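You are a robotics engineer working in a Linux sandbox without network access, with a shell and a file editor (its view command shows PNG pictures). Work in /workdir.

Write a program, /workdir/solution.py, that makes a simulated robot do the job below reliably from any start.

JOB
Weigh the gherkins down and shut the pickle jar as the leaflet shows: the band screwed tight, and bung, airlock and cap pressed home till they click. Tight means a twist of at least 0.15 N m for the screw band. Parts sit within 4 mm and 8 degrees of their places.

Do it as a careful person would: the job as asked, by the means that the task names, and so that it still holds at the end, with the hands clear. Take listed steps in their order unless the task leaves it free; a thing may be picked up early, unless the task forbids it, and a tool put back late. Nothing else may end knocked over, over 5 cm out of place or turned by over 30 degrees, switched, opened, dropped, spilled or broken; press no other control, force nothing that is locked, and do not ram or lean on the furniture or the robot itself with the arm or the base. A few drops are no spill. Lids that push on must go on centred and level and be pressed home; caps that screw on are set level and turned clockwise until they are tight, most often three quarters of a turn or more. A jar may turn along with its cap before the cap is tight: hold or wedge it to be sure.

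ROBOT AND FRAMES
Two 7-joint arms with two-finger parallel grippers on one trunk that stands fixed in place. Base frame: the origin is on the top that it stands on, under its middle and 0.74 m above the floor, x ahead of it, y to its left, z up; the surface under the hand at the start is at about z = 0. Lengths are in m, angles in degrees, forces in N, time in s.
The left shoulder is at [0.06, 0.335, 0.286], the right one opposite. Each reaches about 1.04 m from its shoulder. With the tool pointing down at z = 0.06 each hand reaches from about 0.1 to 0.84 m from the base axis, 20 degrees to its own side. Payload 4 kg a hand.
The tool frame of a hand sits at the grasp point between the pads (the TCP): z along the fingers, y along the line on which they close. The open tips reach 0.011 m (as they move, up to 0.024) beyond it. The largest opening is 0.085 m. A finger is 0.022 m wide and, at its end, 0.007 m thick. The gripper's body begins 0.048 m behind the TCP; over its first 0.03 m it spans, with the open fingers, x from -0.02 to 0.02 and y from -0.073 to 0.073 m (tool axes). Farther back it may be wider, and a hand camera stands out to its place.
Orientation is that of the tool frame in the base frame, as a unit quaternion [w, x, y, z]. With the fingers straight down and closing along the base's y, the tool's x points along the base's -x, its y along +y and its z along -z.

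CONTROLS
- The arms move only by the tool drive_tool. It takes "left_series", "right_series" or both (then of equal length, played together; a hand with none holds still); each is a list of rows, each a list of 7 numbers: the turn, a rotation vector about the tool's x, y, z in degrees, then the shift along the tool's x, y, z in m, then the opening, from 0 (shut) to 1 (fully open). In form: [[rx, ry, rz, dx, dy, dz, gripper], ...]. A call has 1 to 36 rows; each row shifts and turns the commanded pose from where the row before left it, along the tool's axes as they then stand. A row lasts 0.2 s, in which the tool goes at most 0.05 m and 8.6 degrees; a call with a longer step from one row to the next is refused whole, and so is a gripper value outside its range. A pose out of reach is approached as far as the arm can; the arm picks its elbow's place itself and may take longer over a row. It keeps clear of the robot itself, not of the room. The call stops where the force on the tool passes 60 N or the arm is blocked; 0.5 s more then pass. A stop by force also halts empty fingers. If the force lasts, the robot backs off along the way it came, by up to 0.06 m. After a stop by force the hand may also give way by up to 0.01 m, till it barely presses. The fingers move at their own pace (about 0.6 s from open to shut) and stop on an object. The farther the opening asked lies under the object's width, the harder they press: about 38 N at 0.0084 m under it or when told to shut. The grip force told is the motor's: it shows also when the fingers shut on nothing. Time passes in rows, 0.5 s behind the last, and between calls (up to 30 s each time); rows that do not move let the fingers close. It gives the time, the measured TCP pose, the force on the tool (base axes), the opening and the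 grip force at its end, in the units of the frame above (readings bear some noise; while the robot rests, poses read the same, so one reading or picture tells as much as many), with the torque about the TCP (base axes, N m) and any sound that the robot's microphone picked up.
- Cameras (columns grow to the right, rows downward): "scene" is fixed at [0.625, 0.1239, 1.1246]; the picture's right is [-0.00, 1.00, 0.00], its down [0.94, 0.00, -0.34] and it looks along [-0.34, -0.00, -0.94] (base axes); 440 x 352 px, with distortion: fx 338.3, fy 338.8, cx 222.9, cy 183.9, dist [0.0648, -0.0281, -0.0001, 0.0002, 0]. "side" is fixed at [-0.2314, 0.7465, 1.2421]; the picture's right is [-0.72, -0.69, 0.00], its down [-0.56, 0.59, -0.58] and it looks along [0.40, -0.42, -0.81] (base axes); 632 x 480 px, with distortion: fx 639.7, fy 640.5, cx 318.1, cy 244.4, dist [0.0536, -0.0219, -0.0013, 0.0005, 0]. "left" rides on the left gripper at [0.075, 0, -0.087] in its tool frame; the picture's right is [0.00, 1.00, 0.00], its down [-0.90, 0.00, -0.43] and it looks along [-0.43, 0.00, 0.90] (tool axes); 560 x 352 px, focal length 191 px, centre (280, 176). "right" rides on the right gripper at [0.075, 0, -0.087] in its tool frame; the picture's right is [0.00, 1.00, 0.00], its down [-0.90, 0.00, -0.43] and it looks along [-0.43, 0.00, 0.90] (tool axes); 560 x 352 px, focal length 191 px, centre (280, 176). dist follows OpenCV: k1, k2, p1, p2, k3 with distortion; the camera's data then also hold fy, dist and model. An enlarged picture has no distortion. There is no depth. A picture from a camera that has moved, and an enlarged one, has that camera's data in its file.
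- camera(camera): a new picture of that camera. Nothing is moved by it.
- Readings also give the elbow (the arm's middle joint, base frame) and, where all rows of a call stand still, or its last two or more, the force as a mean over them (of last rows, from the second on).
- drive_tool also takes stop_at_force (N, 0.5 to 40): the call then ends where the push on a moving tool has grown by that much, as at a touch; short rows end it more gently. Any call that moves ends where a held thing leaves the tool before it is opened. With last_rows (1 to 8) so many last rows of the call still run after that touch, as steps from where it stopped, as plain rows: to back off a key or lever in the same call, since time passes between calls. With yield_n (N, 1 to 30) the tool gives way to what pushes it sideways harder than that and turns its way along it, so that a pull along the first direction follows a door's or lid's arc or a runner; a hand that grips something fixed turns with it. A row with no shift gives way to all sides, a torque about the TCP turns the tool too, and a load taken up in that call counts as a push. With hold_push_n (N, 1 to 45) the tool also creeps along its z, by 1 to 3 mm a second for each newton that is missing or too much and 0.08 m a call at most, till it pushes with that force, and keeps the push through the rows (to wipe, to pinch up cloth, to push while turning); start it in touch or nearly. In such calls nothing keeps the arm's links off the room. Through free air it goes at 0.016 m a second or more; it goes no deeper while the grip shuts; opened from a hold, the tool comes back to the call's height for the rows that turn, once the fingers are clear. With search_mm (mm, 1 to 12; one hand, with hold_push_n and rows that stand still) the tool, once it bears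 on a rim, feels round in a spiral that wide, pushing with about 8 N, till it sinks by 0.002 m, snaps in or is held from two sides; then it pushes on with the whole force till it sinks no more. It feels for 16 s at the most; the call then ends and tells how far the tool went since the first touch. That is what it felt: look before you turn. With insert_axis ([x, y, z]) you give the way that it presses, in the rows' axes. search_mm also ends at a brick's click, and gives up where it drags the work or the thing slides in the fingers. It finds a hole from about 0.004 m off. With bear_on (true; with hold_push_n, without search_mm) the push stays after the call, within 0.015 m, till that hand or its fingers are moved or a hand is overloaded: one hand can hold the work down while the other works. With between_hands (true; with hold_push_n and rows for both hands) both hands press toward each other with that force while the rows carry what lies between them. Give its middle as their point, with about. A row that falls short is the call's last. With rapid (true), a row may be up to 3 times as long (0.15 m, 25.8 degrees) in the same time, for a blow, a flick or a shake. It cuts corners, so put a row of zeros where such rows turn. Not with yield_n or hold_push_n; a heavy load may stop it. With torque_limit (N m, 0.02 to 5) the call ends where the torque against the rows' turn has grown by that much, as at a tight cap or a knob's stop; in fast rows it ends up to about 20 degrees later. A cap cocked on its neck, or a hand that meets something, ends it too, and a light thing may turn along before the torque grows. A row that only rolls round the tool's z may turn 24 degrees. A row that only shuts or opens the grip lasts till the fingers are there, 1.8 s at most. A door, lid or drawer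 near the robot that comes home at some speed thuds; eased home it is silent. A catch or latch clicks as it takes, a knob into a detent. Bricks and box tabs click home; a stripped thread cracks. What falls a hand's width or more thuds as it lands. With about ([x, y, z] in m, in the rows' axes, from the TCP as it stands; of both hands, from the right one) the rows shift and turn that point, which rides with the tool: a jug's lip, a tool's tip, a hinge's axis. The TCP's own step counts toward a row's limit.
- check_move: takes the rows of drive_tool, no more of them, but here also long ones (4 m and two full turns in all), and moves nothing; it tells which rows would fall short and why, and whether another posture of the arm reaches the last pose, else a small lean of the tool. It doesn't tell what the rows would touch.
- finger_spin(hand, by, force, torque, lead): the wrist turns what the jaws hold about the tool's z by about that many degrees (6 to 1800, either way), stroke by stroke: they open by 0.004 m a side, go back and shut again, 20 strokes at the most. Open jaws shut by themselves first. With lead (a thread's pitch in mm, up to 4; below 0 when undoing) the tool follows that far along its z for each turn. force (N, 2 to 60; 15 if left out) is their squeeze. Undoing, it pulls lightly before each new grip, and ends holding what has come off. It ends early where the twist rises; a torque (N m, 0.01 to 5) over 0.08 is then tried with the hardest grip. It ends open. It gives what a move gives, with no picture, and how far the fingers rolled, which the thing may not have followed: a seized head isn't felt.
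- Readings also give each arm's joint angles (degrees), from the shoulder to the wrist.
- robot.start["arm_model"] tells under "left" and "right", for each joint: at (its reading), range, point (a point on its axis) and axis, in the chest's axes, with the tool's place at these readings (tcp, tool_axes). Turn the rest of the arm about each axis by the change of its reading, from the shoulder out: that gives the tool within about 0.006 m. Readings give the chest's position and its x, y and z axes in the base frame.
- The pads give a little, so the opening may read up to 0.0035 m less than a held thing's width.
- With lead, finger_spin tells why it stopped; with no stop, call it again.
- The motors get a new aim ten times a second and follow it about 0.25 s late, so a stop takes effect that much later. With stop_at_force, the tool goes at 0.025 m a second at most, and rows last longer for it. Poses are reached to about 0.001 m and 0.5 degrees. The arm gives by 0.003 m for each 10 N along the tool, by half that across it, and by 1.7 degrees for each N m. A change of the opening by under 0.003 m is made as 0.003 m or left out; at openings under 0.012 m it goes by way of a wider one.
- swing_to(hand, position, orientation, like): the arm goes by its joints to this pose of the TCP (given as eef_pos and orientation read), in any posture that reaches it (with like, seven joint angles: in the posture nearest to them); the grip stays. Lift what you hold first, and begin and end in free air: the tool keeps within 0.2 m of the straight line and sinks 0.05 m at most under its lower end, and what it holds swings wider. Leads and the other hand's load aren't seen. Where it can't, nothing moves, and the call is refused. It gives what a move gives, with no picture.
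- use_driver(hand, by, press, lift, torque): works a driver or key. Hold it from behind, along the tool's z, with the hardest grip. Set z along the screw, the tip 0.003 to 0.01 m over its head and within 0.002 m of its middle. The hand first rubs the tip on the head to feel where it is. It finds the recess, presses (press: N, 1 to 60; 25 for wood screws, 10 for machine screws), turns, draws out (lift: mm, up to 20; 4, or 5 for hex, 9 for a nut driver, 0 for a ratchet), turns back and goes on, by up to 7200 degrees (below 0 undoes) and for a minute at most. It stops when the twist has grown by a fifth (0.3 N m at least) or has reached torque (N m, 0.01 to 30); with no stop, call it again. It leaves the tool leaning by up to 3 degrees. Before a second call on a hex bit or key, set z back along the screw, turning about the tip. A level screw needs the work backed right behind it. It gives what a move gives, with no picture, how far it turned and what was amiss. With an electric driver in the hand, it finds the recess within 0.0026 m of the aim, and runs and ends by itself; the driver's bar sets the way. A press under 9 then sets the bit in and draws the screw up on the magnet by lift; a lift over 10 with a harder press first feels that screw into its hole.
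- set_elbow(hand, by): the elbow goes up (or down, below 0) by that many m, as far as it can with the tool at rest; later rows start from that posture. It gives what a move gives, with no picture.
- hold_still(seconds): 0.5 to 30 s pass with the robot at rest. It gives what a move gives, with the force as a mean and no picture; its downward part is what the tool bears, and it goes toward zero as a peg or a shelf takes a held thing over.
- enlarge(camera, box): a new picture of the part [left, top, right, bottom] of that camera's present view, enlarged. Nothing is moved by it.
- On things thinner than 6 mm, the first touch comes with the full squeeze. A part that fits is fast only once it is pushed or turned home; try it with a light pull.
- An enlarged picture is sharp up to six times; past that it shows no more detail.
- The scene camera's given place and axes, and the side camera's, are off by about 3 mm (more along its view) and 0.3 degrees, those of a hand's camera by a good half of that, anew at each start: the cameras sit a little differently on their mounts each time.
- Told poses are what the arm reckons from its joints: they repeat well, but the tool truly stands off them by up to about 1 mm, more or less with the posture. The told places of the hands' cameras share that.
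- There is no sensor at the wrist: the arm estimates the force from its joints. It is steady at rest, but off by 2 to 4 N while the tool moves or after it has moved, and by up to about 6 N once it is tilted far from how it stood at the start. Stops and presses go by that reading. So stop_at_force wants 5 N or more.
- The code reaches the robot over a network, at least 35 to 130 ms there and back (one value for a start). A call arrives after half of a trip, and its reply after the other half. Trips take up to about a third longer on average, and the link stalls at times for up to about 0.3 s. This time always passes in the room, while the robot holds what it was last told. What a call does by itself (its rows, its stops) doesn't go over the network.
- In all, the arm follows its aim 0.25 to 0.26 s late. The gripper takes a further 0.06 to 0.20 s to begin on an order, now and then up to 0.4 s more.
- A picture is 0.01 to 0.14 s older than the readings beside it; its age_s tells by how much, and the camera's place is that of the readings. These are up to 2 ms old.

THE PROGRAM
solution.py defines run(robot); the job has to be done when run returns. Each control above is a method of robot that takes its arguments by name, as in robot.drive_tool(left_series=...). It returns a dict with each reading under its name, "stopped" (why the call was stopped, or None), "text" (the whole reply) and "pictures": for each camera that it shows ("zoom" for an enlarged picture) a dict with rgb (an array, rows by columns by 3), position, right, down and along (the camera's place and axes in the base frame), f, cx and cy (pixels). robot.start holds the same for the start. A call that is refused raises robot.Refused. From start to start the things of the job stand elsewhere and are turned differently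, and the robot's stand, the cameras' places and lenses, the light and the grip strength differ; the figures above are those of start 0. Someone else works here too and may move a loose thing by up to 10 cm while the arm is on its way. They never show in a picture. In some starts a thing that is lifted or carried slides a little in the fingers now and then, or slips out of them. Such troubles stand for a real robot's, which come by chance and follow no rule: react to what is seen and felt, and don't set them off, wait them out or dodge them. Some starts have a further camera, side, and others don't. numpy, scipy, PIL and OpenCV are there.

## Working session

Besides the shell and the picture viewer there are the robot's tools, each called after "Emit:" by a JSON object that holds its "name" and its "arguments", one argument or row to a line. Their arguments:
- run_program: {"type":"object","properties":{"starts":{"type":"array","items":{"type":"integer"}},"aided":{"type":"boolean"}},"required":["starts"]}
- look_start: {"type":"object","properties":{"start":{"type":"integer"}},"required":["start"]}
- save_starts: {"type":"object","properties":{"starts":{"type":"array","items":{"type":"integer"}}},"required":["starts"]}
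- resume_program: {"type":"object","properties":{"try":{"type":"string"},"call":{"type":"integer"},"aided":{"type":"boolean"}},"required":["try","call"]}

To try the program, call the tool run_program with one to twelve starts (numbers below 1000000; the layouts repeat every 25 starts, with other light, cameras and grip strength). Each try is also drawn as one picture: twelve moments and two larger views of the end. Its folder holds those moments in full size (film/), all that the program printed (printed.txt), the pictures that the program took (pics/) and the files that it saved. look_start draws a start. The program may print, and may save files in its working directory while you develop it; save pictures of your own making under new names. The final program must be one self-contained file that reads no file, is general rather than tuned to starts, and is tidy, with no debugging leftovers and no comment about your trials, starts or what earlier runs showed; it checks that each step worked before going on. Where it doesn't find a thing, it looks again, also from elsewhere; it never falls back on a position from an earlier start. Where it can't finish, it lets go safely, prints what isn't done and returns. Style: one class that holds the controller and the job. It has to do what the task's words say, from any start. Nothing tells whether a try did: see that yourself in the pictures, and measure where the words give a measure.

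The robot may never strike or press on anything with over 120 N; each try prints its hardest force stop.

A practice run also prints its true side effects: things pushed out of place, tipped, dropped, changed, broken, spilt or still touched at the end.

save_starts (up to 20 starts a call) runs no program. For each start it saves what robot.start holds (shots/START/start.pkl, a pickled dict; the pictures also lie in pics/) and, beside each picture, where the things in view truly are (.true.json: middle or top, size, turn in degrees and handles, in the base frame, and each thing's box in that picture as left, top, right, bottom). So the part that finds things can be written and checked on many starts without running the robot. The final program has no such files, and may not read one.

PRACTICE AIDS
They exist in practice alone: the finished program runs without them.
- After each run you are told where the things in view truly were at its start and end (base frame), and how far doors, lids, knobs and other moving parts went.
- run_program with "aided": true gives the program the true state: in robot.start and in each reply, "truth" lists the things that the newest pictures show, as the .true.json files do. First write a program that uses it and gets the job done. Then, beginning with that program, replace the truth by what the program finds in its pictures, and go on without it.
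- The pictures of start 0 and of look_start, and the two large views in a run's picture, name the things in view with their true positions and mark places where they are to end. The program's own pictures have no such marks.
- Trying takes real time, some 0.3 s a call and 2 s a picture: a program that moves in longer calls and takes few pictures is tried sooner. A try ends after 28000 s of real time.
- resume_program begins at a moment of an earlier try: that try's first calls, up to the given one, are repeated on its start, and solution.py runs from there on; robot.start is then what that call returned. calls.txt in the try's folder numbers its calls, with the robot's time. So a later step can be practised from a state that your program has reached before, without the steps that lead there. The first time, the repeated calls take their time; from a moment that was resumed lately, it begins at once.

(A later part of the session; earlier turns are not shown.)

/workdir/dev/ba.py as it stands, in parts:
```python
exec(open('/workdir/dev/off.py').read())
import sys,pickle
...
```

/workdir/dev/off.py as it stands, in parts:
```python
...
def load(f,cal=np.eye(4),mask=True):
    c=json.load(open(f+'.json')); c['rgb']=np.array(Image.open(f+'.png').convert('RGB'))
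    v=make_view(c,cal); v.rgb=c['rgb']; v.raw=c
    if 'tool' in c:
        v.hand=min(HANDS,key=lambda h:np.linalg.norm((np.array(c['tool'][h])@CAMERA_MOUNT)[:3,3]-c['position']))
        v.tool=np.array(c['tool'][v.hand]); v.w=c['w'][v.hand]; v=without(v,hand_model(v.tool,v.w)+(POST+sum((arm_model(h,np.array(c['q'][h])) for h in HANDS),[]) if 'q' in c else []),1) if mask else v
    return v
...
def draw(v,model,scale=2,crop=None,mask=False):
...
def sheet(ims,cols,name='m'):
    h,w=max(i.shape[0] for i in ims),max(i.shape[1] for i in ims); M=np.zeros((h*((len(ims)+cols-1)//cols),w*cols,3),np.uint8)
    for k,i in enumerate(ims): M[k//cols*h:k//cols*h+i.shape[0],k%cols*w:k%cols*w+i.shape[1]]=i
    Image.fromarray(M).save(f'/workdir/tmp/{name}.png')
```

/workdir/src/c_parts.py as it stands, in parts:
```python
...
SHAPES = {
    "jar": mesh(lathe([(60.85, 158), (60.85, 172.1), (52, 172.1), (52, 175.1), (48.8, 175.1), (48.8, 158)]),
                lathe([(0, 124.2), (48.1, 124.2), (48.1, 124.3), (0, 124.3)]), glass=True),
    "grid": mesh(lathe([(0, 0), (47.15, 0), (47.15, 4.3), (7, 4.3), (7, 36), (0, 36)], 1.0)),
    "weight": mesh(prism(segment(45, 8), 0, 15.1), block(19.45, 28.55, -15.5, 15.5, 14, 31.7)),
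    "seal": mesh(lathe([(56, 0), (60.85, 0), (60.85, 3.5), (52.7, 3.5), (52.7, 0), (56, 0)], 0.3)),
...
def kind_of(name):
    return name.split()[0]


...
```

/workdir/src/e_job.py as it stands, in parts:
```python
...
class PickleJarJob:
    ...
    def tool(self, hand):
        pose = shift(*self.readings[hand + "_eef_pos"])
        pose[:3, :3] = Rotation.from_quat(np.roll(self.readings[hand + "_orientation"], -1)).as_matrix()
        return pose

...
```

```bash
cd /workdir && sed -n 272,311p src/e_job.py; n=$(grep -n "fit_part bung" runs/021_start1/log.txt | head -1 | cut -d: -f1); sed -n "$n,$((n+75))p" runs/021_start1/log.txt | cut -c1-190
```

```text
                poses.append(pose)
                costs.append(cost[best])
        self.park(OTHER[hand])
        order, _ = self.easiest(hand, np.array(poses)[:, None], np.array(costs), gap=0.015)
        return any(self.travel(hand, poses[index]) for index in order[:5])

    def known_model(self, *but):
        return [(BODIES[kind_of(name)], pose) for name, pose in {**self.loose, **self.built}.items() if name not in but]

    def candidates(self, views, name, middle=(0.5, 0.0), half=(0.56, 0.64), pitch=0.002):
        """Places on the table where these views may show a thing, best first, as (score, pose)."""
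        kind = kind_of(name)
        lying_on = {"seal": "cross"}.get(kind)
        views = [without(view, self.known_model(name, lying_on)) for view in views]
        found = [place for rest in RESTS[kind] for place in spot(views, kind, rest, middle, half, pitch)]
        before_wall = np.linalg.inv(self.loose["leaflet"])[1]
        return sorted((place for place in found if before_wall @ place[1][:, 3] < 0.09), key=lambda place: -place[0])

    def survey(self):
        """Looks over the table, from more places if need be, until everything is found."""
        views = []
        for stations in SURVEYS:
            views += self.survey_views(stations, calibrating=not views)
            self.loose, self.built = {}, {}
            score, leaflet = spot_leaflet(views)
            missing = ["leaflet"]
            if score > 0.35:
                self.loose["leaflet"] = leaflet
                missing = []
                for name in SEARCH_ORDER:
                    found = self.candidates(views, name)
                    if found and found[0][0] > LEAST_SCORE[kind_of(name)]:
                        (self.built if name == "jar" else self.loose)[name] = found[0][1]
                    else:
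                        missing.append(name)
            if not missing:
                return
        if {"leaflet", "jar"} & set(missing):
            raise RuntimeError(f"the {missing[0]} was not found")

 307  { fit_part bung
 307   { pick bung
 307    = plan bung -> None 
 308       . drive l (227.8,335.3,516.6 y6 t159.9) F [ 2.1  1.4 -0.7] w85.1  Mz-0.08
 309       . swing r (227.1,-336.1,516.9 y-82 t159.7) F [-0.3  0.5  0.8] w85.1  [  1 -30  -1  90  -1 100  81]
 310       . swing l (505.5,99.8,111.7 y-30 t179.9) F [2.2 1.8 1. ] w85.1  [-27  38  -1  91   1  51   2]
 312        f v312 (4, 4, 0.5, 0.3, 0.3, 0) su 0.96 [ 0.5 -0.5 -0.3  0.   0.1  0. ]
 312    = measure left bung -> True (506.5,99.5,-0.3 y0 t0.1)T(507,99,11 f0 y124 t0)
 312    = plan bung -> (0.4019,left,241) 
 313       . drive l (506.0,100.1,112.2 y-30 t179.8) F [2.1 1.8 1.1] w42.1  Mz0.09
 314       . swing l (506.2,99.2,112.4 y-30 t179.8) F [0.9 1.9 0.7] w42.1  [-27  38  -1  91   1  51   2]
 315        . drive l (506.1,99.8,65.8 y-30 t179.6) F [ 0.7 -0.6  0.1] w42.1  Mz0.18
 316         . drive l (507.1,99.5,37.8 y-30 t179.9) F [0.7 0.2 1.1] w42.1  Mz0.14
 316     = feel left -> 0.001084 
 317        . drive l (507.0,99.5,37.8 y-30 t179.9) F [ 0.4 -0.1  1.2] w25.5  Mz0.27
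 317    = close_on left -> True 
 318       . drive l (506.9,99.5,67.9 y-30 t179.9) F [-0.5  1.1 -3.1] w26.0  Mz0.03
 320        f v320 (1, 0.5, 0.4, 0.5, 0.6, 1) su 0.82 [ 0.6 -0.7  0.4 -0.1 -0.2 -0. ]
 320        f v320 (5, 1.5, 5, 3, 8, 3) su 0.83 [ 0.4 -0.8  0.8 -0.9 -0.9 -0.2]
 320    = measure_hold -> True bung(507.1,100.0,28.8 y0 t0.3)T(507,99,41 f29 y128 t1)
 320   = pick bung -> True 
 320   { lower bung
 321       . swing l (478.2,124.0,253.3 y-29 t173.9) F [ 1.1  0.9 -2.9] w25.5  [-25  20  -2  92   1  62   2]
 322       . swing l (311.8,63.1,259.9 y-44 t179.8) F [ 1.7  1.2 -0.4] w26.0  [-45  11  -2 103   0  66  -3]
 324        f v324 (3, 3, 0.5, 0, 0, 3) su 0.80 [-0.9  1.6 -0.4  0.   0.  -0.1]
 324    = sight -> True (339.8,1.9,0.0 y-0 t0.0)T(342,0,88 f0 y-106 t0)
 325       . swing l (339.2,1.9,256.6 y-45 t179.9) F [ 0.5  1.1 -0.2] w25.5  [-48  19  -2  93   1  68  -6]
 327        f v327 (1, 0.5, 0.4, 0.5, 0.6, 1) su 0.40 [ 1.7  0.1  0.3  0.  -0.3  0. ]
 327        f v327 (5, 1.5, 5, 3, 8, 3) su 0.84 [-0.4  0.1  4.8 -0.4 -0.9  0.1]
 327    = measure_hold -> True bung(339.0,3.0,213.6 y-15 t0.9)T(340,2,226 f215 y113 t0)
 328       . drive l (339.7,2.0,247.8 y-45 t179.1) F [-0.5  1.8  1.1] w26.0  Mz0.07
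 329       . drive l (339.5,2.2,241.8 y-44 t178.7) F [-0.4  0.8 -0.6] w26.0  Mz0.22
 330       . drive l (339.8,1.9,240.7 y-44 t178.7) F [-0.1  1.2 -0.2] w26.0  Mz0.18
 331       . drive l (339.5,2.8,241.8 y-45 t179.0) F [ 0.7  0.5 -0.8] w26.0  Mz0.26
 332       . drive l (339.6,2.4,241.2 y-44 t178.7) F [ 1.5  0.6 -1.2] w26.0  Mz0.15
 333        . drive l (340.4,1.9,221.6 y-44 t178.7) F [1.6 1.5 2.6] w26.0  Mz0.17
 333    = feel left -> 0.0009904 (340.9,2.1,178.3 y-15 t0.2)
 333   = lower bung -> True 
 334      . drive l (339.3,1.8,221.1 y-45 t178.7) F [0.6 0.3 1.1] w39.6  Mz0.24
 335      . drive l (339.9,2.1,271.2 y-45 t178.7) F [-0.7  0.7 -1.9] w39.6  Mz0.28
 335   { press left bung
 336       . drive l (339.9,2.1,271.2 y-44 t178.7) F [-0.6  0.4 -2.5] w0.0  Mz0.22
 337       . swing l (339.7,2.6,251.1 y-45 t179.9) F [-0.1 -0.3 -1. ] w0.0  [-47  20  -3  93   1  67  -5]
 338       . drive l (340.1,1.9,238.6 y-45 t180.0) F [0.1 0.6 0.6] w0.0  Mz0.21
 339       . drive l (339.8,3.0,238.2 y-45 t180.0) F [ 0.2 -0.2  0.7] w0.0  Mz0.29
 340       . drive l (340.2,1.9,238.7 y-45 t180.0) F [ 0.1  0.4 -0.1] w0.0  Mz0.18
 341       . drive l (340.7,3.4,237.2 y-45 t180.0) F [0.4 0.1 0.5] w0.0  Mz0.17
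 342        . drive l (339.5,1.5,226.3 y-45 t180.0) F [-0.2  1.1  1.8] w0.0 STOP Mz0.15
 343        . drive l (339.5,1.8,226.3 y-45 t179.8) F [-1.1 -0.9  5.3] w0.0  Mz0.14
 343    = feel left -> 0.002246 
 344       . drive l (339.6,1.8,226.3 y-45 t179.6) F [-3.8  2.4 22.4] w0.0  Mz0.14
 345       . drive l (339.8,1.7,226.2 y-45 t179.5) F [-6.   5.1 35.5] w0.0  Mz0.14
 346       . drive l (340.4,3.7,238.0 y-45 t179.8) F [-0.1  0.4 -1.9] w0.0  Mz0.05
 347       . drive l (339.6,3.1,256.4 y-45 t180.0) F [ 0.7 -0.2 -2.1] w0.0  Mz0.16
 347   = press left bung -> False 
 348       . drive l (339.6,3.0,256.3 y-45 t179.8) F [ 0.6 -0.3 -2.2] w84.9  Mz0.17
 349       . swing l (306.2,36.7,250.4 y-45 t179.9) F [ 0.2 -0.6 -1. ] w84.9  [-48  14  -2 102   0  64  -5]
 351        f v351 (1, 1, 0.5, 0, 0, 1) su 0.88 [-0.1 -0.1 -0.3  0.   0.  -0. ]
 351    = sight -> True (339.7,1.8,0.0 y-0 t0.0)T(342,0,88 f0 y-106 t0)
 351       f v351 (2, 2, 2, 2, 2, 0) su 0.96 [ 1.5 -0.6 -0.8  0.4  0.1  0. ]
 351   = inspect left bung -> (342.5,1.6,179.2 y-15 t0.4) T(343,1,191 f180 y114 t0)
 351   { pick bung
 351    = plan bung -> (0.2792,left,241) 
 352       . drive l (306.2,36.9,250.1 y-45 t179.9) F [ 0.3 -0.6 -1. ] w84.9  Mz0.20
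 353       . swing l (342.3,0.3,291.1 y-45 t179.6) F [ 0.1  0.3 -1.4] w84.9  [-50  18   1  87   0  75  -4]
 355        f v355 (4, 4, 0.5, 0.3, 0.3, 0) su 0.95 [0.4 0.3 0.2 0.1 0.1 0. ]
 355    = measure left bung -> True (342.9,1.9,179.4 y-15 t0.5)T(343,1,191 f180 y114 t0)
 355    = plan bung -> (0.361,left,241) 
 356       . drive l (343.1,0.8,291.5 y-45 t179.6) F [-0.2  0.4 -0.9] w42.3  Mz0.27
 357       . swing l (343.1,0.8,291.5 y-45 t179.7) F [-0.2  0.5 -0.8] w42.3  [-50  18   1  87   0  75  -4]
 358        . drive l (343.4,1.8,246.3 y-45 t179.6) F [-0.2 -1.1  1. ] w42.3  Mz0.34
 359         . drive l (343.0,2.3,216.1 y-45 t179.6) F [-0.4  0.6  1.9] w42.3  Mz0.02
 359     = feel left -> 0.0008823 
 360        . drive l (343.0,2.0,216.6 y-45 t179.6) F [-0.5 -0.3  0.8] w26.0  Mz-0.03
 360    = close_on left -> True 
 361       . drive l (342.7,2.5,247.1 y-45 t179.6) F [ 0.3  0.6 -1.8] w26.0  Mz0.01
```

```bash
cd /workdir && n=$(grep -n "fit_part bung" runs/021_start1/log.txt | head -1 | cut -d: -f1); sed -n "$((n+76)),\$p" runs/021_start1/log.txt | grep -v "   f v\|   c \|swing" | grep "= \|>>\|{\|F \[.*[0-9][0-9]\.[0-9]\]" | cut -c1-150 | head -70; echo ------; n=$(grep -n "fit_part bung" runs/021_start0/log.txt | head -1 | cut -d: -f1); sed -n "$n,\$p" runs/021_start0/log.txt | cut -c1-160 | head -90
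```

```text
 363    = measure_hold -> True bung(341.9,3.1,209.6 y-15 t3.7)T(343,2,222 f210 y113 t3)
 363   = pick bung -> True 
 363   { lower bung
 366    = sight -> True (340.0,1.9,0.0 y-0 t0.0)T(342,0,88 f0 y-106 t0)
 369    = measure_hold -> True bung(340.0,2.8,217.8 y-15 t0.0)T(341,1,230 f219 y112 t2)
 375       >> drive_tool ['stopped in row 9 (left hand): the held thing left the tool; the commanded pose is now the measured one']
 376    = feel left -> 0.001717 (341.1,2.5,179.4 y-15 t0.3)
 376   = lower bung -> True 
 378   { press left bung
 385    = feel left -> 0.002055 
 386       . drive l (340.8,2.3,226.1 y-45 t179.6) F [-4.4  4.1 23.3] w0.0  Mz0.41
 387       . drive l (341.0,2.0,226.0 y-45 t179.5) F [-6.5  6.8 36.6] w0.0  Mz0.42
 389   = press left bung -> False 
 393    = sight -> True (340.1,1.7,0.0 y-0 t0.0)T(342,0,88 f0 y-106 t0)
 393   = inspect left bung -> (342.9,1.2,179.3 y-15 t0.6) T(343,0,191 f180 y112 t0)
 393   { pick bung
 393    = plan bung -> (0.2955,left,241) 
 397    = measure left bung -> True (342.9,1.6,179.4 y-15 t0.7)T(343,0,191 f180 y112 t0)
 397    = plan bung -> (0.3767,left,241) 
 401     = feel left -> 0.0003999 
 402    = close_on left -> True 
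 405    = measure_hold -> True bung(342.5,2.5,209.8 y-15 t1.3)T(343,1,222 f211 y112 t0)
 405   = pick bung -> True 
 405   { lower bung
 408    = sight -> True (340.0,1.8,0.0 y0 t0.0)T(342,0,88 f0 y-106 t0)
 411    = measure_hold -> True bung(340.5,2.6,218.4 y-15 t0.2)T(341,2,231 f219 y112 t1)
 418    = feel left -> 0.001982 (341.4,2.5,179.6 y-15 t0.2)
 418   = lower bung -> True 
 420   { press left bung
 424    = feel left -> 0.002061 
 425       . drive l (340.2,2.4,226.3 y-45 t179.9) F [-2.2  4.6 21.8] w0.0  Mz0.08
 426       . drive l (340.3,2.2,226.2 y-45 t179.6) F [-4.4  7.6 35.1] w0.0  Mz0.08
 428   = press left bung -> False 
 432    = sight -> True (340.4,1.7,0.0 y0 t0.0)T(342,0,88 f0 y-106 t0)
 432   = inspect left bung -> (343.2,1.3,179.2 y-15 t0.5) T(343,0,191 f180 y113 t0)
 432   { pick bung
 432    = plan bung -> (0.2774,left,241) 
 436    = measure left bung -> True (343.3,1.5,179.4 y-15 t0.5)T(343,0,191 f180 y113 t0)
 436    = plan bung -> (0.3602,left,241) 
 440     = feel left -> 0.0006032 
 441    = close_on left -> True 
 444    = measure_hold -> True bung(341.7,3.0,208.9 y-15 t3.0)T(343,2,222 f210 y112 t2)
 444   = pick bung -> True 
 444   { lower bung
 447    = sight -> True (340.0,1.8,0.0 y0 t0.0)T(342,0,88 f0 y-106 t0)
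 450    = measure_hold -> True bung(340.2,2.1,218.2 y-15 t0.1)T(341,1,231 f219 y112 t2)
 456       >> drive_tool ['stopped in row 9 (left hand): the held thing left the tool; the commanded pose is now the measured one']
 457    = feel left -> 0.001605 (341.3,2.8,179.2 y-15 t0.2)
 457   = lower bung -> True 
 459   { press left bung
 467    = feel left -> 0.002162 
 468       . drive l (340.3,2.3,226.3 y-45 t179.3) F [-2.3  3.4 21.6] w0.0  Mz0.22
 469       . drive l (340.4,2.1,226.2 y-45 t179.2) F [-3.9  5.2 36.3] w0.0  Mz0.22
 471   = press left bung -> False 
 475    = sight -> True (340.0,1.6,0.0 y-0 t0.0)T(342,0,88 f0 y-106 t0)
 475   = inspect left bung -> (342.9,0.9,179.4 y-15 t0.6) T(343,0,191 f180 y113 t0)
 475   { pick bung
 475    = plan bung -> (0.2977,left,241) 
 479    = measure left bung -> True (343.1,1.3,179.4 y-15 t0.6)T(343,0,191 f180 y113 t0)
 479    = plan bung -> (0.3741,left,241) 
 483     = feel left -> 0.000355 
 484    = close_on left -> True 
 487    = measure_hold -> True bung(342.6,1.8,209.5 y-15 t0.8)T(343,1,222 f211 y113 t0)
 487   = pick bung -> True 
 487   { lower bung
 490    = sight -> True (339.9,1.6,0.0 y0 t0.0)T(342,0,88 f0 y-106 t0)
 493    = measure_hold -> True bung(339.9,2.2,218.0 y-15 t0.2)T(341,1,230 f219 y113 t1)
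 496    = feel left -> 0.001754 (341.6,2.2,179.1 y-15 t0.6)
 496   = lower bung -> True 
 498   { press left bung
------
 341  { fit_part bung
 341   { pick bung
 341    = plan bung -> None 
 342       . drive l (227.4,335.1,516.5 y12 t159.9) F [ 0.5 -0.3  0.7] w85.1  Mz-0.09
 343       . swing r (227.3,-335.3,517.3 y-15 t160.0) F [ 0.9 -0.8 -0.8] w84.7  [  0 -30  -1  90   0 100  13]
 344       . swing l (492.9,155.9,112.3 y-15 t175.2) F [-1.4  0.8  1. ] w85.1  [-21  37  -1  93   0  55  -7]
 346        f v346 (4, 4, 0.5, 0.3, 0.3, 0) su 1.00 [-0.9 -0.4 -0.4 -0.   0.   0. ]
 346    = measure left bung -> True (485.1,157.6,-0.4 y-0 t0.0)T(485,158,11 f0 y-22 t0)
 346    = plan bung -> (0.5559,left,241) 
 347       . drive l (493.0,156.0,112.4 y-15 t174.8) F [-1.8  0.6  0.2] w42.5  Mz-0.05
 348       . swing l (485.3,156.9,111.9 y-30 t179.9) F [-1.2  1.   0. ] w42.5  [-22  33   0 100   0  46   8]
 349        . drive l (485.0,158.5,66.1 y-30 t179.9) F [-0.4  0.5  1.8] w42.5  Mz0.02
 350         . drive l (485.2,159.2,36.5 y-30 t179.8) F [-2.5  0.3  1.9] w42.5  Mz-0.01
 350     = feel left -> 0.001613 
 351        . drive l (485.4,158.7,36.9 y-30 t179.8) F [-1.9  0.3  1.8] w25.3  Mz-0.02
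 351    = close_on left -> True 
 352       . drive l (484.9,158.6,66.7 y-30 t179.8) F [-0.3  0.4 -0.5] w25.3  Mz-0.04
 354        f v354 (1, 0.5, 0.4, 0.5, 0.6, 1) su 0.51 [-0.5 -0.2  0.1 -0.1 -0.   0. ]
 354        f v354 (5, 1.5, 5, 3, 8, 3) su 0.61 [-2.7 -1.1  3.7 -0.2 -2.8 -0.1]
 354    = measure_hold -> True bung(482.2,160.4,25.9 y0 t2.9)T(486,159,41 f30 y-22 t0)
 354   = pick bung -> True 
 354   { lower bung
 355       . swing l (485.2,165.0,306.9 y-30 t179.7) F [-0.2 -0.7  0.1] w25.3  [-20  21  -1  81   1  79   8]
 356       . swing l (291.0,146.9,259.0 y-45 t177.1) F [ 1.  -0.4  0.1] w25.3  [-33   0  -5 116   0  61   7]
 358        f v358 (3, 3, 0.5, 0, 0, 3) su 0.83 [ 0.  -0.1  0.1  0.   0.  -0.4]
 358    = sight -> True (339.8,99.2,0.0 y-0 t0.0)T(338,101,88 f0 y-99 t0)
 359       . swing l (340.3,98.9,258.4 y-45 t177.3) F [-0.8  0.3  0.1] w25.3  [-39   9  -1 106   0  62   6]
 361        f v361 (1, 0.5, 0.4, 0.5, 0.6, 1) su 0.58 [-0.  -0.   0.1  0.  -0.1  0. ]
 361        f v361 (5, 1.5, 5, 3, 8, 3) su 0.58 [-0.4 -0.   0.7  0.1 -0.8  0. ]
 361    = measure_hold -> True bung(339.5,100.5,217.7 y-15 t0.2)T(342,98,233 f221 y-37 t3)
 362       . drive l (340.8,99.0,245.9 y-45 t177.2) F [-0.1 -0.2  0. ] w25.3  Mz-0.03
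 363       . drive l (340.8,98.7,239.6 y-45 t177.6) F [-0.4 -0.7  0.6] w27.3  Mz0.01
 364       . drive l (340.6,98.9,239.3 y-45 t177.0) F [ 0.4 -0.6  0.3] w27.5  Mz-0.08
 365        . drive l (341.1,98.6,228.7 y-45 t177.0) F [0.  0.2 0.5] w27.5 STOP Mz0.03
 366        . drive l (340.6,98.8,228.4 y-45 t177.0) F [ 0.2 -0.3 -0.1] w27.5 STOP Mz0.15
 366    = feel left -> 0.009311 (339.8,99.8,187.3 y-15 t0.2)
 367       . drive l (340.8,99.7,259.7 y-46 t176.8) F [-0.4  0.3 -0.3] w27.5  Mz-0.08
 369        f v369 (1, 0.5, 0.4, 0.5, 0.6, 1) su 0.24 [-1.3  0.  -0.7  0.2 -0.6  0. ]
 369        f v369 (5, 1.5, 5, 3, 8, 3) su 0.83 [ 1.3  0.4 -4.8  0.4  1.5 -0. ]
 369    = measure_hold -> True bung(341.1,99.3,222.8 y-15 t1.8)T(342,99,235 f224 y-36 t3)
 370       . swing l (293.6,146.5,260.9 y-45 t178.6) F [-0.5 -0.9  0.2] w27.5  [-36   1  -1 115   0  63   8]
 372        f v372 (3, 3, 0.5, 0, 0, 3) su 0.83 [-0.4 -0.   0.2  0.   0.   0.1]
 372    = sight -> True (339.4,99.1,0.0 y-0 t0.0)T(338,101,88 f0 y-99 t0)
 373       . swing l (339.6,99.7,254.2 y-45 t178.9) F [-0.8  0.6  0.7] w27.5  [-37  10  -2 106   0  63   6]
 375        f v375 (1, 0.5, 0.4, 0.5, 0.6, 1) su 0.84 [-0.3 -0.3 -0.2 -0.  -0.1  0. ]
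 375        f v375 (5, 1.5, 5, 3, 8, 3) su 0.82 [-0.2 -0.3 -0.4 -0.2  0.1 -0.2]
 375    = measure_hold -> True bung(339.8,100.6,218.3 y-15 t0.2)T(341,100,231 f219 y-35 t1)
 376       . drive l (339.7,100.0,240.7 y-45 t178.9) F [-0.4  0.8  0.5] w27.5  Mz0.04
 377       . drive l (340.1,98.8,234.3 y-45 t178.1) F [-0.8  0.4  0.8] w27.5  Mz0.08
 378       . drive l (339.1,99.5,234.6 y-46 t178.6) F [-0.7  0.1  0.1] w27.5  Mz-0.03
 379       . drive l (340.6,99.8,233.2 y-46 t178.7) F [-0.7 -0.1 -0.1] w27.5  Mz0.02
 380       . drive l (340.0,99.9,234.6 y-45 t178.3) F [-0.1  0.  -0.6] w27.5  Mz-0.10
 381        . drive l (340.0,99.5,227.3 y-45 t178.4) F [-0.4  0.6  1.4] w27.5 STOP Mz-0.02
 382        . drive l (340.3,99.4,227.2 y-45 t178.7) F [-0.2  0.5  0.2] w27.3 STOP Mz-0.08
 382    = feel left -> 0.01318 (339.5,100.0,191.2 y-15 t0.3)
 383       . drive l (339.0,99.4,253.8 y-46 t178.3) F [-0.1  0.5 -1.1] w27.3  Mz-0.12
 385        f v385 (1, 0.5, 0.4, 0.5, 0.6, 1) su 0.79 [-1.  -0.1 -0.3  0.1  0.6  0. ]
 385        f v385 (5, 1.5, 5, 3, 8, 3) su 0.73 [-0.4 -0.  -1.6  0.6  3.4 -0.2]
 385    = measure_hold -> True bung(338.2,100.9,217.8 y-15 t0.8)T(340,100,231 f219 y-33 t4)
 386       . swing l (293.7,145.8,260.9 y-45 t179.2) F [-0.4  1.   0.3] w27.3  [-35   1  -2 114   0  64   7]
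 388        f v388 (3, 3, 0.5, 0, 0, 3) su 0.84 [ 0.2 -0.3  0.3  0.   0.   0. ]
 388    = sight -> True (339.6,98.9,0.0 y-0 t0.0)T(338,101,88 f0 y-99 t0)
 389       . swing l (341.6,98.2,253.8 y-45 t179.4) F [ 0.1  0.9 -0.3] w27.3  [-37  11  -3 105   0  64   6]
 391        f v391 (1, 0.5, 0.4, 0.5, 0.6, 1) su 0.79 [-0.3  0.  -0.1  0.1  0.5 -0. ]
 391        f v391 (5, 1.5, 5, 3, 8, 3) su 0.71 [ 0.2  0.  -1.3  0.3  2.9 -0. ]
 391    = measure_hold -> True bung(340.2,99.7,218.1 y-15 t0.4)T(342,98,232 f220 y-33 t3)
 392       . drive l (342.6,98.7,240.6 y-46 t179.3) F [-0.1 -0.1  0.6] w27.3  Mz0.07
 393       . drive l (341.8,98.3,233.3 y-45 t179.4) F [ 0.1  0.8 -0.1] w27.3  Mz0.02
 394       . drive l (342.7,97.7,233.8 y-45 t179.3) F [-0.1  0.8 -0.4] w27.3  Mz0.01
 395       . drive l (342.6,97.8,233.9 y-45 t179.7) F [ 0.1  0.6 -0.9] w27.3  Mz0.01
 396       . drive l (341.7,98.2,233.5 y-45 t179.2) F [-0.1 -0.3 -1.2] w27.3  Mz-0.04
 397        . drive l (341.6,98.2,225.3 y-45 t179.4) F [-0.9  0.1  0.4] w27.3 STOP Mz-0.03
 398        . drive l (341.8,98.0,224.9 y-46 t179.3) F [-1.1 -0.6  0.9] w27.3 STOP Mz-0.06
 398    = feel left -> 0.01126 (339.8,99.7,189.3 y-15 t0.3)
 399       . drive l (341.6,98.5,253.7 y-45 t179.7) F [-1.1 -0.5 -0.2] w27.3  Mz-0.21
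 401        f v401 (1, 0.5, 0.4, 0.5, 0.6, 1) su 0.71 [-0.1 -0.1 -0.8  0.  -0.3  0. ]
 401        f v401 (5, 1.5, 5, 3, 8, 3) su 0.73 [ 0.8 -0.2 -2.4  0.2  2.   0.1]
 401    = measure_hold -> True bung(340.1,100.8,218.8 y-15 t0.7)T(342,99,233 f221 y-31 t3)
 402       . swing l (294.1,145.0,261.1 y-45 t179.1) F [ 0.4 -0.1 -0.6] w27.3  [-35   2  -3 114   0  64   8]
 404        f v404 (3, 3, 0.5, 0, 0, 3) su 0.84 [-0.   0.4  0.2  0.   0.   0. ]
 404    = sight -> True (339.5,99.3,0.0 y-0 t0.0)T(338,101,88 f0 y-99 t0)
 405       . swing l (340.5,99.5,252.7 y-45 t179.4) F [-1.4  0.7  1. ] w27.3  [-36  11  -4 105   0  64   6]
 407        f v407 (1, 0.5, 0.4, 0.5, 0.6, 1) su 0.81 [ 0.2  0.1 -0.2  0.   0.2 -0. ]
 407        f v407 (5, 1.5, 5, 3, 8, 3) su 0.72 [ 0.9  0.1 -1.5 -0.   2.4 -0. ]
 407    = measure_hold -> True bung(338.9,101.3,218.1 y-15 t0.2)T(340,100,231 f220 y-31 t3)
 408       . drive l (340.7,99.4,239.6 y-45 t179.3) F [-0.6 -0.8  1.3] w27.3  Mz0.07
 409       . drive l (340.5,99.3,232.5 y-45 t179.3) F [-0.2 -0.4  1.3] w27.3  Mz0.01
 410       . drive l (340.7,99.1,232.6 y-45 t179.3) F [-0.5 -0.5  1.4] w27.3  Mz-0.02
 411       . drive l (340.9,100.1,232.8 y-45 t179.3) F [-0.5 -0.7  1. ] w27.3  Mz-0.12
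 412       . drive l (341.2,99.8,232.6 y-46 t179.3) F [-0.1 -0.6  0.5] w27.3  Mz-0.07
```

```bash
cd /workdir && ls runs; ls runs/021_start1 | head -20; grep -n "bung" -i dev/p*.py | head -20; cat runs/021_start1/printed.txt | tail -30 | cut -c1-250
```

```text
002_start0
003_start0
004_start4
005_start0
006_start0
007_start0
008_start0
009_start0
010_start0
011_start0
012_start0
013_start0
014_start0
015_start0
016_start0
017_start0
018_start0
019_start0
019_start3
020_start1
020_start2
020_start4
020_start5
020_start6
020_start7
020_start8
020_start9
021_start0
021_start1
calls.txt
film
film.png
log.txt
pics
printed.txt
solution.py
state108.pkl
state139.pkl
state169.pkl
state203.pkl
state234.pkl
state307.pkl
state43.pkl
state74.pkl
v10.json
v10.png
v108.json
v108.png
v113.json
dev/p4.py:18:    step('bung',ring(0.181),0.03,HANDS,push=(10,20,30),zs=0.2)
dev/p5.py:2:    j=Job(robot); j.set_truth(T0); [j.things.pop(n) for n in('band','bung','cup')]; j.top=0.255;  h='left'; o='right'
dev/p5.py:7:    j.move(h,shift(z=-0.05)@A,0.002,stop_at_force=6); j.show('cup','bung'); j.snap(o,0.225,0.055,'cup_s2')
dev/p5.py:9:        B=j.tool(h); j.drive(h,[B]*8,hold_push_n=f); j.show('cup','bung')
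dev/p5.py:25:    j.move(h,shift(z=0.06)@j.tool(h)); j.snap(o,0.235,0.04,'cap_s4'); j.show('cap','float','cup','bung')
dev/proto.py:94:        M={'pressing grid':'grid','rubber seal':'seal','jar lid':'lid','screw band':'band','rubber bung':'bung','airlock cup':'cup','airlock float':'float','airlock cap':'cap','seal holder':'cross','airlock holder':'rack'}
dev/proto.py:117:        if k in('grid','lid','bung','float','cap'):
dev/proto.py:118:            w,z={'grid':(0.012,0.016),'lid':(0.032,0.016),'bung':(0.028,0.0135),'float':(0.012,0.033),'cap':(0.042,0.008)}[k]
Stopped: the bung would not go into its place
Not done: bung, cup, float, cap
```

```bash
cd /workdir && grep -l -i "snap" runs/01*/printed.txt; for r in 014 015 016 017; do echo == $r; grep -n -i "bung\|snap" runs/${r}_start0/printed.txt | cut -c1-220 | head -24; done; sed -n 128,163p dev/proto.py
```

```text
runs/015_start0/printed.txt
runs/018_start0/printed.txt
== 014
2:  TRUE rubber bung [0.34, 0.099, 0.204] -46.0 1 [0.193, 0.215]
5:  TRUE rubber bung [0.341, 0.099, 0.201] -46.0 1 [0.19, 0.213]
6:  TRUE rubber bung [0.34, 0.099, 0.201] -46.0 1 [0.19, 0.213]
9:  TRUE rubber bung [0.341, 0.099, 0.199] -46.0 1 [0.188, 0.21]
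12:  TRUE rubber bung [0.341, 0.099, 0.195] -46.0 1 [0.184, 0.206]
15:  TRUE rubber bung [0.34, 0.099, 0.195] -46.0 1 [0.184, 0.207]
18:  TRUE rubber bung [0.34, 0.099, 0.192] -46.0 1 [0.181, 0.204]
21:  TRUE rubber bung [0.34, 0.099, 0.192] -46.0 1 [0.18, 0.203]
24:  TRUE rubber bung [0.341, 0.099, 0.192] -46.0 1 [0.18, 0.203]
27:  TRUE rubber bung [0.341, 0.099, 0.191] -46.0 0 [0.18, 0.202]
30:  TRUE rubber bung [0.341, 0.099, 0.191] -46.0 0 [0.18, 0.202]
33:  TRUE rubber bung [0.341, 0.099, 0.191] -46.0 0 [0.18, 0.202]
== 015
2:  TRUE rubber bung [0.341, 0.099, 0.192] -46.0 1 [0.181, 0.203]
4:  TRUE rubber bung [0.341, 0.099, 0.198] -46.0 1 [0.187, 0.209]
6:  TRUE rubber bung [0.341, 0.099, 0.192] -46.0 1 [0.18, 0.203]
10:  TRUE rubber bung [0.341, 0.099, 0.191] -46.0 0 [0.18, 0.202]
11:   > drive_tool ['heard: snap', "stopped in row 12 (left hand): the force on the tool changed by as much as was asked; the commanded pose now lies on the row's line, as far along as the tool got"]
19:    j.move(h,z(0.22),0.002,stop_at_force=6); j.snap('right',0.2,0.04,'b_s1')
21:  File "solution.py", line 369, in snap
22:    def snap(s,h,z,half,name): s.zoom(h,[*s.jar[:2,3],z],half,name)
== 016
2:  TRUE rubber bung [0.34, 0.099, 0.192] -36.0 0 [0.181, 0.203]
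4:  TRUE rubber bung [0.341, 0.098, 0.191] -36.0 0 [0.18, 0.203]
11:  TRUE rubber bung [0.341, 0.098, 0.191] -35.0 0 [0.18, 0.202]
13:  TRUE rubber bung [0.34, 0.099, 0.192] -35.0 0 [0.181, 0.203]
15:  TRUE rubber bung [0.338, 0.1, 0.195] -34.0 1 [0.184, 0.206]
== 017
4:  TRUE rubber bung [0.338, 0.1, 0.195] -34.0 1 [0.184, 0.206]
7:  TRUE rubber bung [0.338, 0.1, 0.195] -34.0 1 [0.184, 0.206]
10:  TRUE rubber bung [0.338, 0.1, 0.195] -34.0 2 [0.183, 0.206]
14:  TRUE rubber bung [0.338, 0.1, 0.195] -33.0 2 [0.183, 0.206]
        if k=='cup':
            for b in range(35,75,5):
                for f in(0,180):
                    out.append((shift(z=0.034)@rot(1,-b)@TOOL_DOWN@rot(2,f)@shift(z=0.009-tip_reach(0.036)),0.036,abs(b-45)*0.1))
        return out
    def plan(s,n,hands=HANDS):
        G=s.grasps(kind(n)); best=[]
        for h in hands:
            T=np.array([s.things[n]@g for g,_,_ in G]); w=G[0][1]+0.02
            Q=arm_joints(h,T); Q2=arm_joints(h,T@shift(z=-0.07)); rm=np.minimum(joint_room(Q),joint_room(Q2))
            for i in np.flatnonzero(rm>0):
                best.append((G[i][2]+max(0,15-rm[i])*0.5+abs(Q[i,6])*0.01+max(0,60-Q[i,3])*0.05,h,i,Q[i],Q2[i],w))
        best.sort(key=lambda b:b[0])
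        for c,h,i,q,q2,w in best:
            cl=s.clearance(h,np.linspace(q,q2,4),w,skip=(n,)).min()
            if cl>0.003: print('plan',n,h,round(c,1),np.round(q),'tilt',round(180-lean(s.things[n]@G[i][0])),cl); return h,G[i][0],G[i][1]
    def pick(s,n,hands=HANDS):
        h,G,w=s.plan(n,hands); T=s.things[n]@G
        s.opening[h]=FULL_OPENING
        s.travel(h,T@shift(z=-0.07)); s.zoom(h,s.things[n][:3,3]+[0,0,0.01],0.075 if kind(n) in('seal','lid','band','grid','weight') else 0.04,n.replace(' ','')+'_a')
        s.grip(h,w+0.02); s.move(h,T,stop_at_force=8); s.grip(h,0)
        hold=np.linalg.inv(s.tool(h))@s.things.pop(n); s.held=(h,n,hold)
        s.move(h,shift(z=0.04)@s.tool(h),0.02)
        return h,hold
    def slot(s,h,targets,hold):
        T=np.array([t@np.linalg.inv(hold) for t in targets]); Q=arm_joints(h,T)
        c=np.maximum(0,25-joint_room(Q))+np.abs(Q[:,6]-s.joints(h)[6])*0.01+1000*np.maximum(0,0.01-s.clearance(h,Q,0.03,jar=False))
        return T[c.argmin()]
    def watch(s,h,z,d=0.22,az=None):
        best=None
        for a in (range(0,360,15) if az is None else [az]):
            T=shift(*s.jar[:2,3],z)@rot(2,a)@rot(1,90)@rot(2,90)@shift(z=-d)@np.linalg.inv(CAMERA_MOUNT)
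            q=arm_joints(h,T); c=min(joint_room(q),25)+min(0.08,s.clearance(h,q,0.085)[0])*500
            if best is None or c>best[0]: best=(c,T,a)
        print('watch',best[0],best[2]); s.opening[h]=0.085; s.travel(h,best[1])
    def snap(s,h,z,half,name): s.zoom(h,[*s.jar[:2,3],z],half,name)
```

```bash
cd /workdir && cat > tmp/ov.py <<'E'
# usage: ov.py run cols scale n1 n2 ... : overlays held + built models
exec(open('/workdir/dev/off.py').read())
import sys
run=sys.argv[1]; cols=int(sys.argv[2]); sc=float(sys.argv[3]); ims=[]
for n in sys.argv[4:]:
    raw=n.endswith('r'); n=n.rstrip('r')
    c=json.load(open(f'/workdir/runs/{run}/v{n}.json'))
    v=load(f'/workdir/runs/{run}/v{n}',np.array(c['cal']))
    m=[]
    if c['held']: m=[(SHAPES[kind_of(c['held'][0])],v.tool@np.array(c['held'][1]))]
    else: m=[(SHAPES[kind_of(k)],np.array(p)) for k,p in c['built'].items() if k in('lid','band','bung','cup','cap') or 'lid' not in c['built']]
    im=cv2.resize(v.rgb,None,fx=sc,fy=sc,interpolation=cv2.INTER_CUBIC) if raw else draw(v,m,sc)
    cv2.putText(im,n,(4,16),0,0.6,(255,255,0),2); ims.append(im)
sheet(ims,cols)
E
python3 tmp/ov.py 021_start0 2 1.2 354 354r 358 361r 369r 385r
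```

```text
(no output)
```

View /workdir/tmp/m.png

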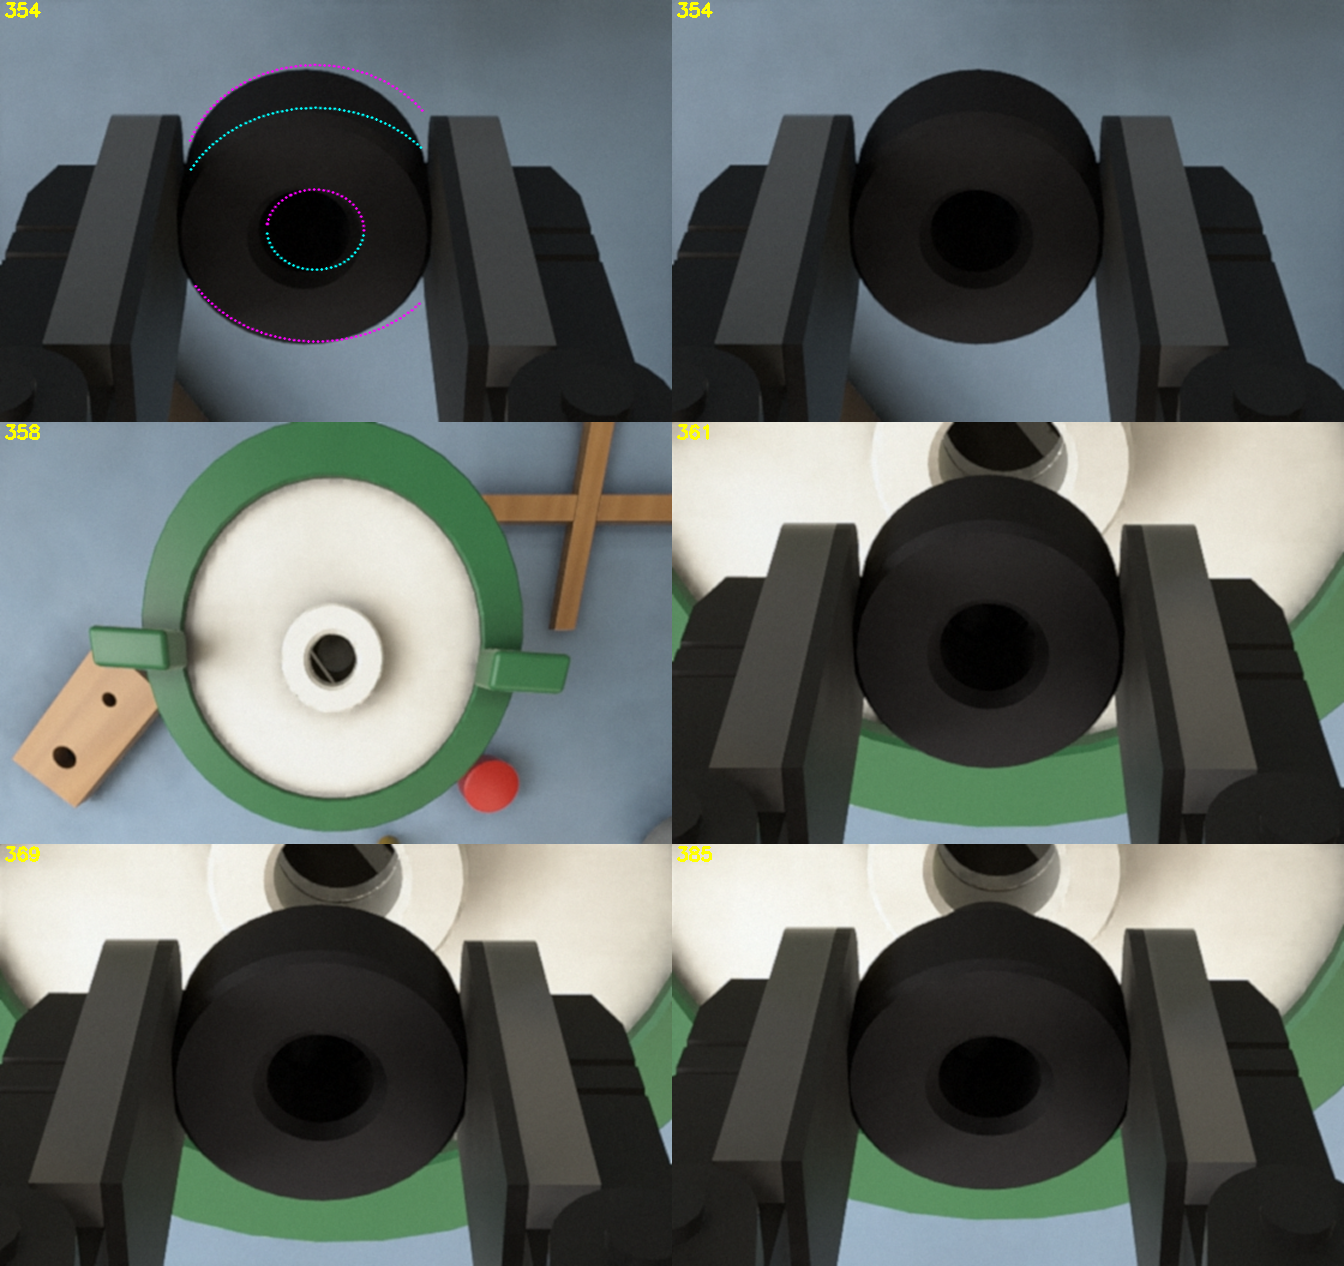

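```bash
cd /workdir && cat runs/015_start0/printed.txt | cut -c1-200 | head -20; tail -22 runs/015_start0/solution.py | cut -c1-220; echo; cat runs/016_start0/printed.txt | cut -c1-200 | head -20;  tail -22 runs/016_start0/solution.py | cut -c1-220; grep ">>" runs/021_start*/log.txt | cut -c1-200
```

```text
  308s left at [0.3406 0.099  0.2197] err [ 0.4 -0.4  1.2] 0.0 F [-0.9, 0.2, 1.1] M [-0.17, -0.27, 0.05] w 0.0279 38.0 [-32.  14.  -9. 108.   2.  58.   4.] 
  TRUE rubber bung [0.341, 0.099, 0.192] -46.0 1 [0.181, 0.203]
  310s left at [0.3403 0.0992 0.2257] err [ 0.1 -0.2 -0.3] 0.0 F [-0.7, 0.3, -1.2] M [0.05, -0.19, -0.08] w 0.0279 38.0 [-32.  13.  -9. 108.   2.  59.   4.] 
  TRUE rubber bung [0.341, 0.099, 0.198] -46.0 1 [0.187, 0.209]
  311s left at [0.3404 0.0994 0.2192] err [ 0.2 -0.   0.7] 0.0 F [-1.6, 0.0, 2.4] M [0.18, -0.36, -0.06] w 0.0279 37.6 [-32.  14.  -9. 109.   2.  58.   3.] 
  TRUE rubber bung [0.341, 0.099, 0.192] -46.0 1 [0.18, 0.203]
  312s left at [0.3399 0.0998 0.2185] err [-0.5  0.4 -0.7] 0.2 F [-1.6, -0.3, 0.3] M [0.19, -0.34, 0.05] w 0.04 0.1 [-32.  14.  -9. 109.   2.  58.   3.] 
  314s left at [0.3399 0.1    0.2451] err [-0.3  0.6  0.1] 0.2 F [0.4, 0.8, -1.3] M [-0.05, -0.19, 0.04] w 0.04 0.2 [-31.  12.  -9. 106.   2.  63.   4.] 
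  315s left at [0.3399 0.1    0.2449] err [ 0.   0.  -0.2] 0.0 F [0.2, 0.6, -1.5] M [-0.03, -0.22, 0.04] w 0.0 30.5 [-31.  12.  -9. 106.   2.  63.   4.] 
  TRUE rubber bung [0.341, 0.099, 0.191] -46.0 0 [0.18, 0.202]
   > drive_tool ['heard: snap', "stopped in row 12 (left hand): the force on the tool changed by as much as was asked; the commanded pose now lies on the row's line, as far along as the tool got"]
  318s left at [0.3398 0.0994 0.2265] err [-0.4  0.   6.5] 0.2 F [-0.8, 0.1, 2.9] M [0.02, -0.13, 0.03] w 0.0 30.5 [-31.  13.  -9. 108.   2.  59.   3.] stopped in row 12 (left hand): the force on the 
Traceback (most recent call last):
  File "solution.py", line 380, in run
    j.move(h,z(0.22),0.002,stop_at_force=6); j.snap('right',0.2,0.04,'b_s1')
                                             ~~~~~~^^^^^^^^^^^^^^^^^^^^^^^^^
T0=[{'name': 'airlock float', 'centre': [0.194, 0.18, 0.022], 'yaw': 2.0, 'foot_top_z': [0.0, 0.044]}, {'name': 'screw band', 'centre': [0.359, -0.322, 0.023], 'yaw': -98.0, 'foot_top_z': [0.0, 0.046]}, {'name': 'rubber 
def run(robot):
    j=Job(robot); h='left'; j.opening[h]=0
    A=j.tool(h)
    def z(v):
        T=A.copy(); T[2,3]=v; return T
    j.move(h,z(0.2185),0.002,stop_at_force=6); j.show('bung')
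    j.move(h,z(0.226),0.002); j.show('bung')
    j.move(h,z(0.2185),0.002,stop_at_force=6); j.show('bung')
    j.grip(h,0.04); j.move(h,z(0.245),0.01); j.grip(h,0.0); j.show('bung')
    j.move(h,z(0.22),0.002,stop_at_force=6); j.snap('right',0.2,0.04,'b_s1')
    for f in(10,20,30,40,45):
        r=j.drive(h,[j.tool(h)]*8,hold_push_n=f); j.show('bung')
    j.snap('right',0.2,0.04,'b_s2')
    j.move(h,z(0.26),0.01);j.grip(h,0.04); j.move(h,z(0.2195),0.004,stop_at_force=6); j.grip(h,0)
    for v in (0.221,0.223,0.225,0.227):
        j.move(h,z(v),0.002); j.show('bung')

  321s left at [0.3398 0.0996 0.2264] err [ 0.1  0.  -0.1] 0.0 F [-2.9, 2.0, 13.0] M [0.07, -0.08, 0.08] w 0.0 28.1 [-32.  13.  -9. 108.   2.  59.   3.] 
  TRUE rubber bung [0.34, 0.099, 0.192] -36.0 0 [0.181, 0.203]
  323s left at [0.3399 0.0996 0.2262] err [ 0.1  0.  -0.2] 0.1 F [-6.3, 4.7, 30.5] M [0.21, 0.08, 0.1] w 0.0 27.4 [-32.  13.  -9. 108.   2.  59.   3.] 
  TRUE rubber bung [0.341, 0.098, 0.191] -36.0 0 [0.18, 0.203]
  325s left at [0.3402 0.0996 0.2478] err [  0.5   0.  -12.2] 0.0 F [-0.7, 0.2, 0.3] M [-0.02, -0.16, -0.05] w 0.0 30.6 [-31.  12. -10. 105.   2.  63.   4.] 
  326s left at [0.3404 0.0994 0.2479] err [ 0.2 -0.2  0.1] 0.4 F [-0.1, 0.3, 0.5] M [-0.07, -0.06, -0.04] w 0.04 0.0 [-31.  12. -10. 105.   2.  64.   4.] 
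  327s left at [0.3391 0.0997 0.2396] err [-0.6  0.1 -0.4] 0.1 F [-0.3, 1.0, 0.3] M [-0.13, -0.07, 0.15] w 0.04 0.0 [-31.  12. -10. 106.   2.  62.   3.] 
  329s left at [0.3402 0.0996 0.2192] err [ 0.5  0.  -0.3] 0.1 F [0.0, -0.3, 1.3] M [0.08, -0.19, 0.07] w 0.04 0.1 [-31.  14. -10. 109.   3.  58.   3.] 
  330s left at [0.3397 0.099  0.2192] err [-0.5 -0.6  0. ] 0.2 F [-1.6, -1.6, 1.6] M [0.09, 0.06, 0.07] w 0.0275 37.4 [-31.  14. -10. 109.   2.  58.   3.] 
  331s left at [0.3398 0.0991 0.2192] err [ 0.1 -0.5 -1.8] 0.2 F [-1.1, -3.3, -3.2] M [0.06, 0.06, 0.09] w 0.0275 38.2 [-31.  14. -10. 109.   2.  58.   3.] 
  TRUE rubber bung [0.341, 0.098, 0.191] -35.0 0 [0.18, 0.202]
  332s left at [0.3392 0.0997 0.2198] err [-0.5  0.1 -3.2] 0.4 F [1.8, -4.7, -12.2] M [0.13, 0.03, 0.07] w 0.0275 38.1 [-31.  14. -10. 108.   2.  58.   3.] 
  TRUE rubber bung [0.34, 0.099, 0.192] -35.0 0 [0.181, 0.203]
  333s left at [0.3373 0.1009 0.2228] err [-2.4  1.3 -2.2] 0.8 F [-3.2, -2.5, -12.8] M [0.08, 0.06, -0.06] w 0.0275 38.7 [-31.  13. -10. 108.   2.  59.   3.] 
  TRUE rubber bung [0.338, 0.1, 0.195] -34.0 1 [0.184, 0.206]
  335s left at [0.3371 0.1007 0.2231] err [-0.2 -0.2  0.3] 0.0 F [0.4, -0.1, 0.3] M [0.11, -0.09, -0.03] w 0.04 0.0 [-31.  13. -10. 108.   2.  59.   3.] 
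  336s left at [0.342  0.0998 0.2877] err [2.3 0.2 7.7] 1.0 F [0.1, 0.6, 0.1] M [-0.17, -0.14, 0.01] w 0.04 0.1 [-31.   9. -10. 101.   2.  70.   4.] 
  route right (np.float64(-0.003189531052426694), 0)
  340s right at [ 0.2414 -0.42    0.4379] err [-0.4 -0.2  0.4] 0.2 F [-0.3, 0.0, 0.0] M [0.1, 0.09, 0.08] w 0.0851 0.0 [  8. -17. -22.  95.  -6. 101.  46.] 
  route left (np.float64(-0.04664720670707832), 0)
        print('watch',best[0],best[2]); s.opening[h]=0.085; s.travel(h,best[1])
    def snap(s,h,z,half,name): s.zoom(h,[*s.jar[:2,3],z],half,name)
T0=[{'name': 'airlock float', 'centre': [0.194, 0.18, 0.022], 'yaw': 2.0, 'foot_top_z': [0.0, 0.044]}, {'name': 'screw band', 'centre': [0.359, -0.322, 0.023], 'yaw': -98.0, 'foot_top_z': [0.0, 0.046]}, {'name': 'rubber 
def run(robot):
    j=Job(robot); j.set_truth(T0); j.things.pop('band'); j.things.pop('bung'); j.top=0.21;  h='left'; j.opening[h]=0
    j.jar[:2,3]=[0.3405,0.0992]
    A=j.tool(h)
    def z(v):
        T=A.copy(); T[2,3]=v; return T
    j.snap('right',0.2,0.04,'b_s1')
    for f in(15,30):
        r=j.drive(h,[j.tool(h)]*8,hold_push_n=f); j.show('bung')
    j.move(h,z(0.26),0.01);j.grip(h,0.04); j.move(h,z(0.24),0.01); j.move(h,z(0.2195),0.004,stop_at_force=6); j.grip(h,0)
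    for v in (0.221,0.223,0.225):
        j.move(h,z(v),0.002); j.show('bung')
    j.grip(h,0.04);j.move(h,z(0.28),0.02); j.opening[h]=0.085
    j.park('right'); j.park(h)
    h,hold=j.pick('cup',['left']); o='right'
    j.zoom(h,(j.tool(h)@hold@shift(z=0.03))[:3,3],0.05,'cup_h0')
    print(j.tool(h)@hold); j.show('cup')
    T=j.slot(h,[j.jar@shift(z=0.19)@rot(2,a) for a in range(0,360,15)],hold); j.travel(h,shift(z=0.035)@T)
    j.watch(o,0.235,0.2); j.snap(o,0.24,0.055,'cup_s1'); j.zoom(h,(j.tool(h)@hold@shift(z=0.02))[:3,3],0.05,'cup_h'); j.show('cup')
runs/021_start1/log.txt: 375       >> drive_tool ['stopped in row 9 (left hand): the held thing left the tool; the commanded pose is now the measured one']
runs/021_start1/log.txt: 456       >> drive_tool ['stopped in row 9 (left hand): the held thing left the tool; the commanded pose is now the measured one']
```

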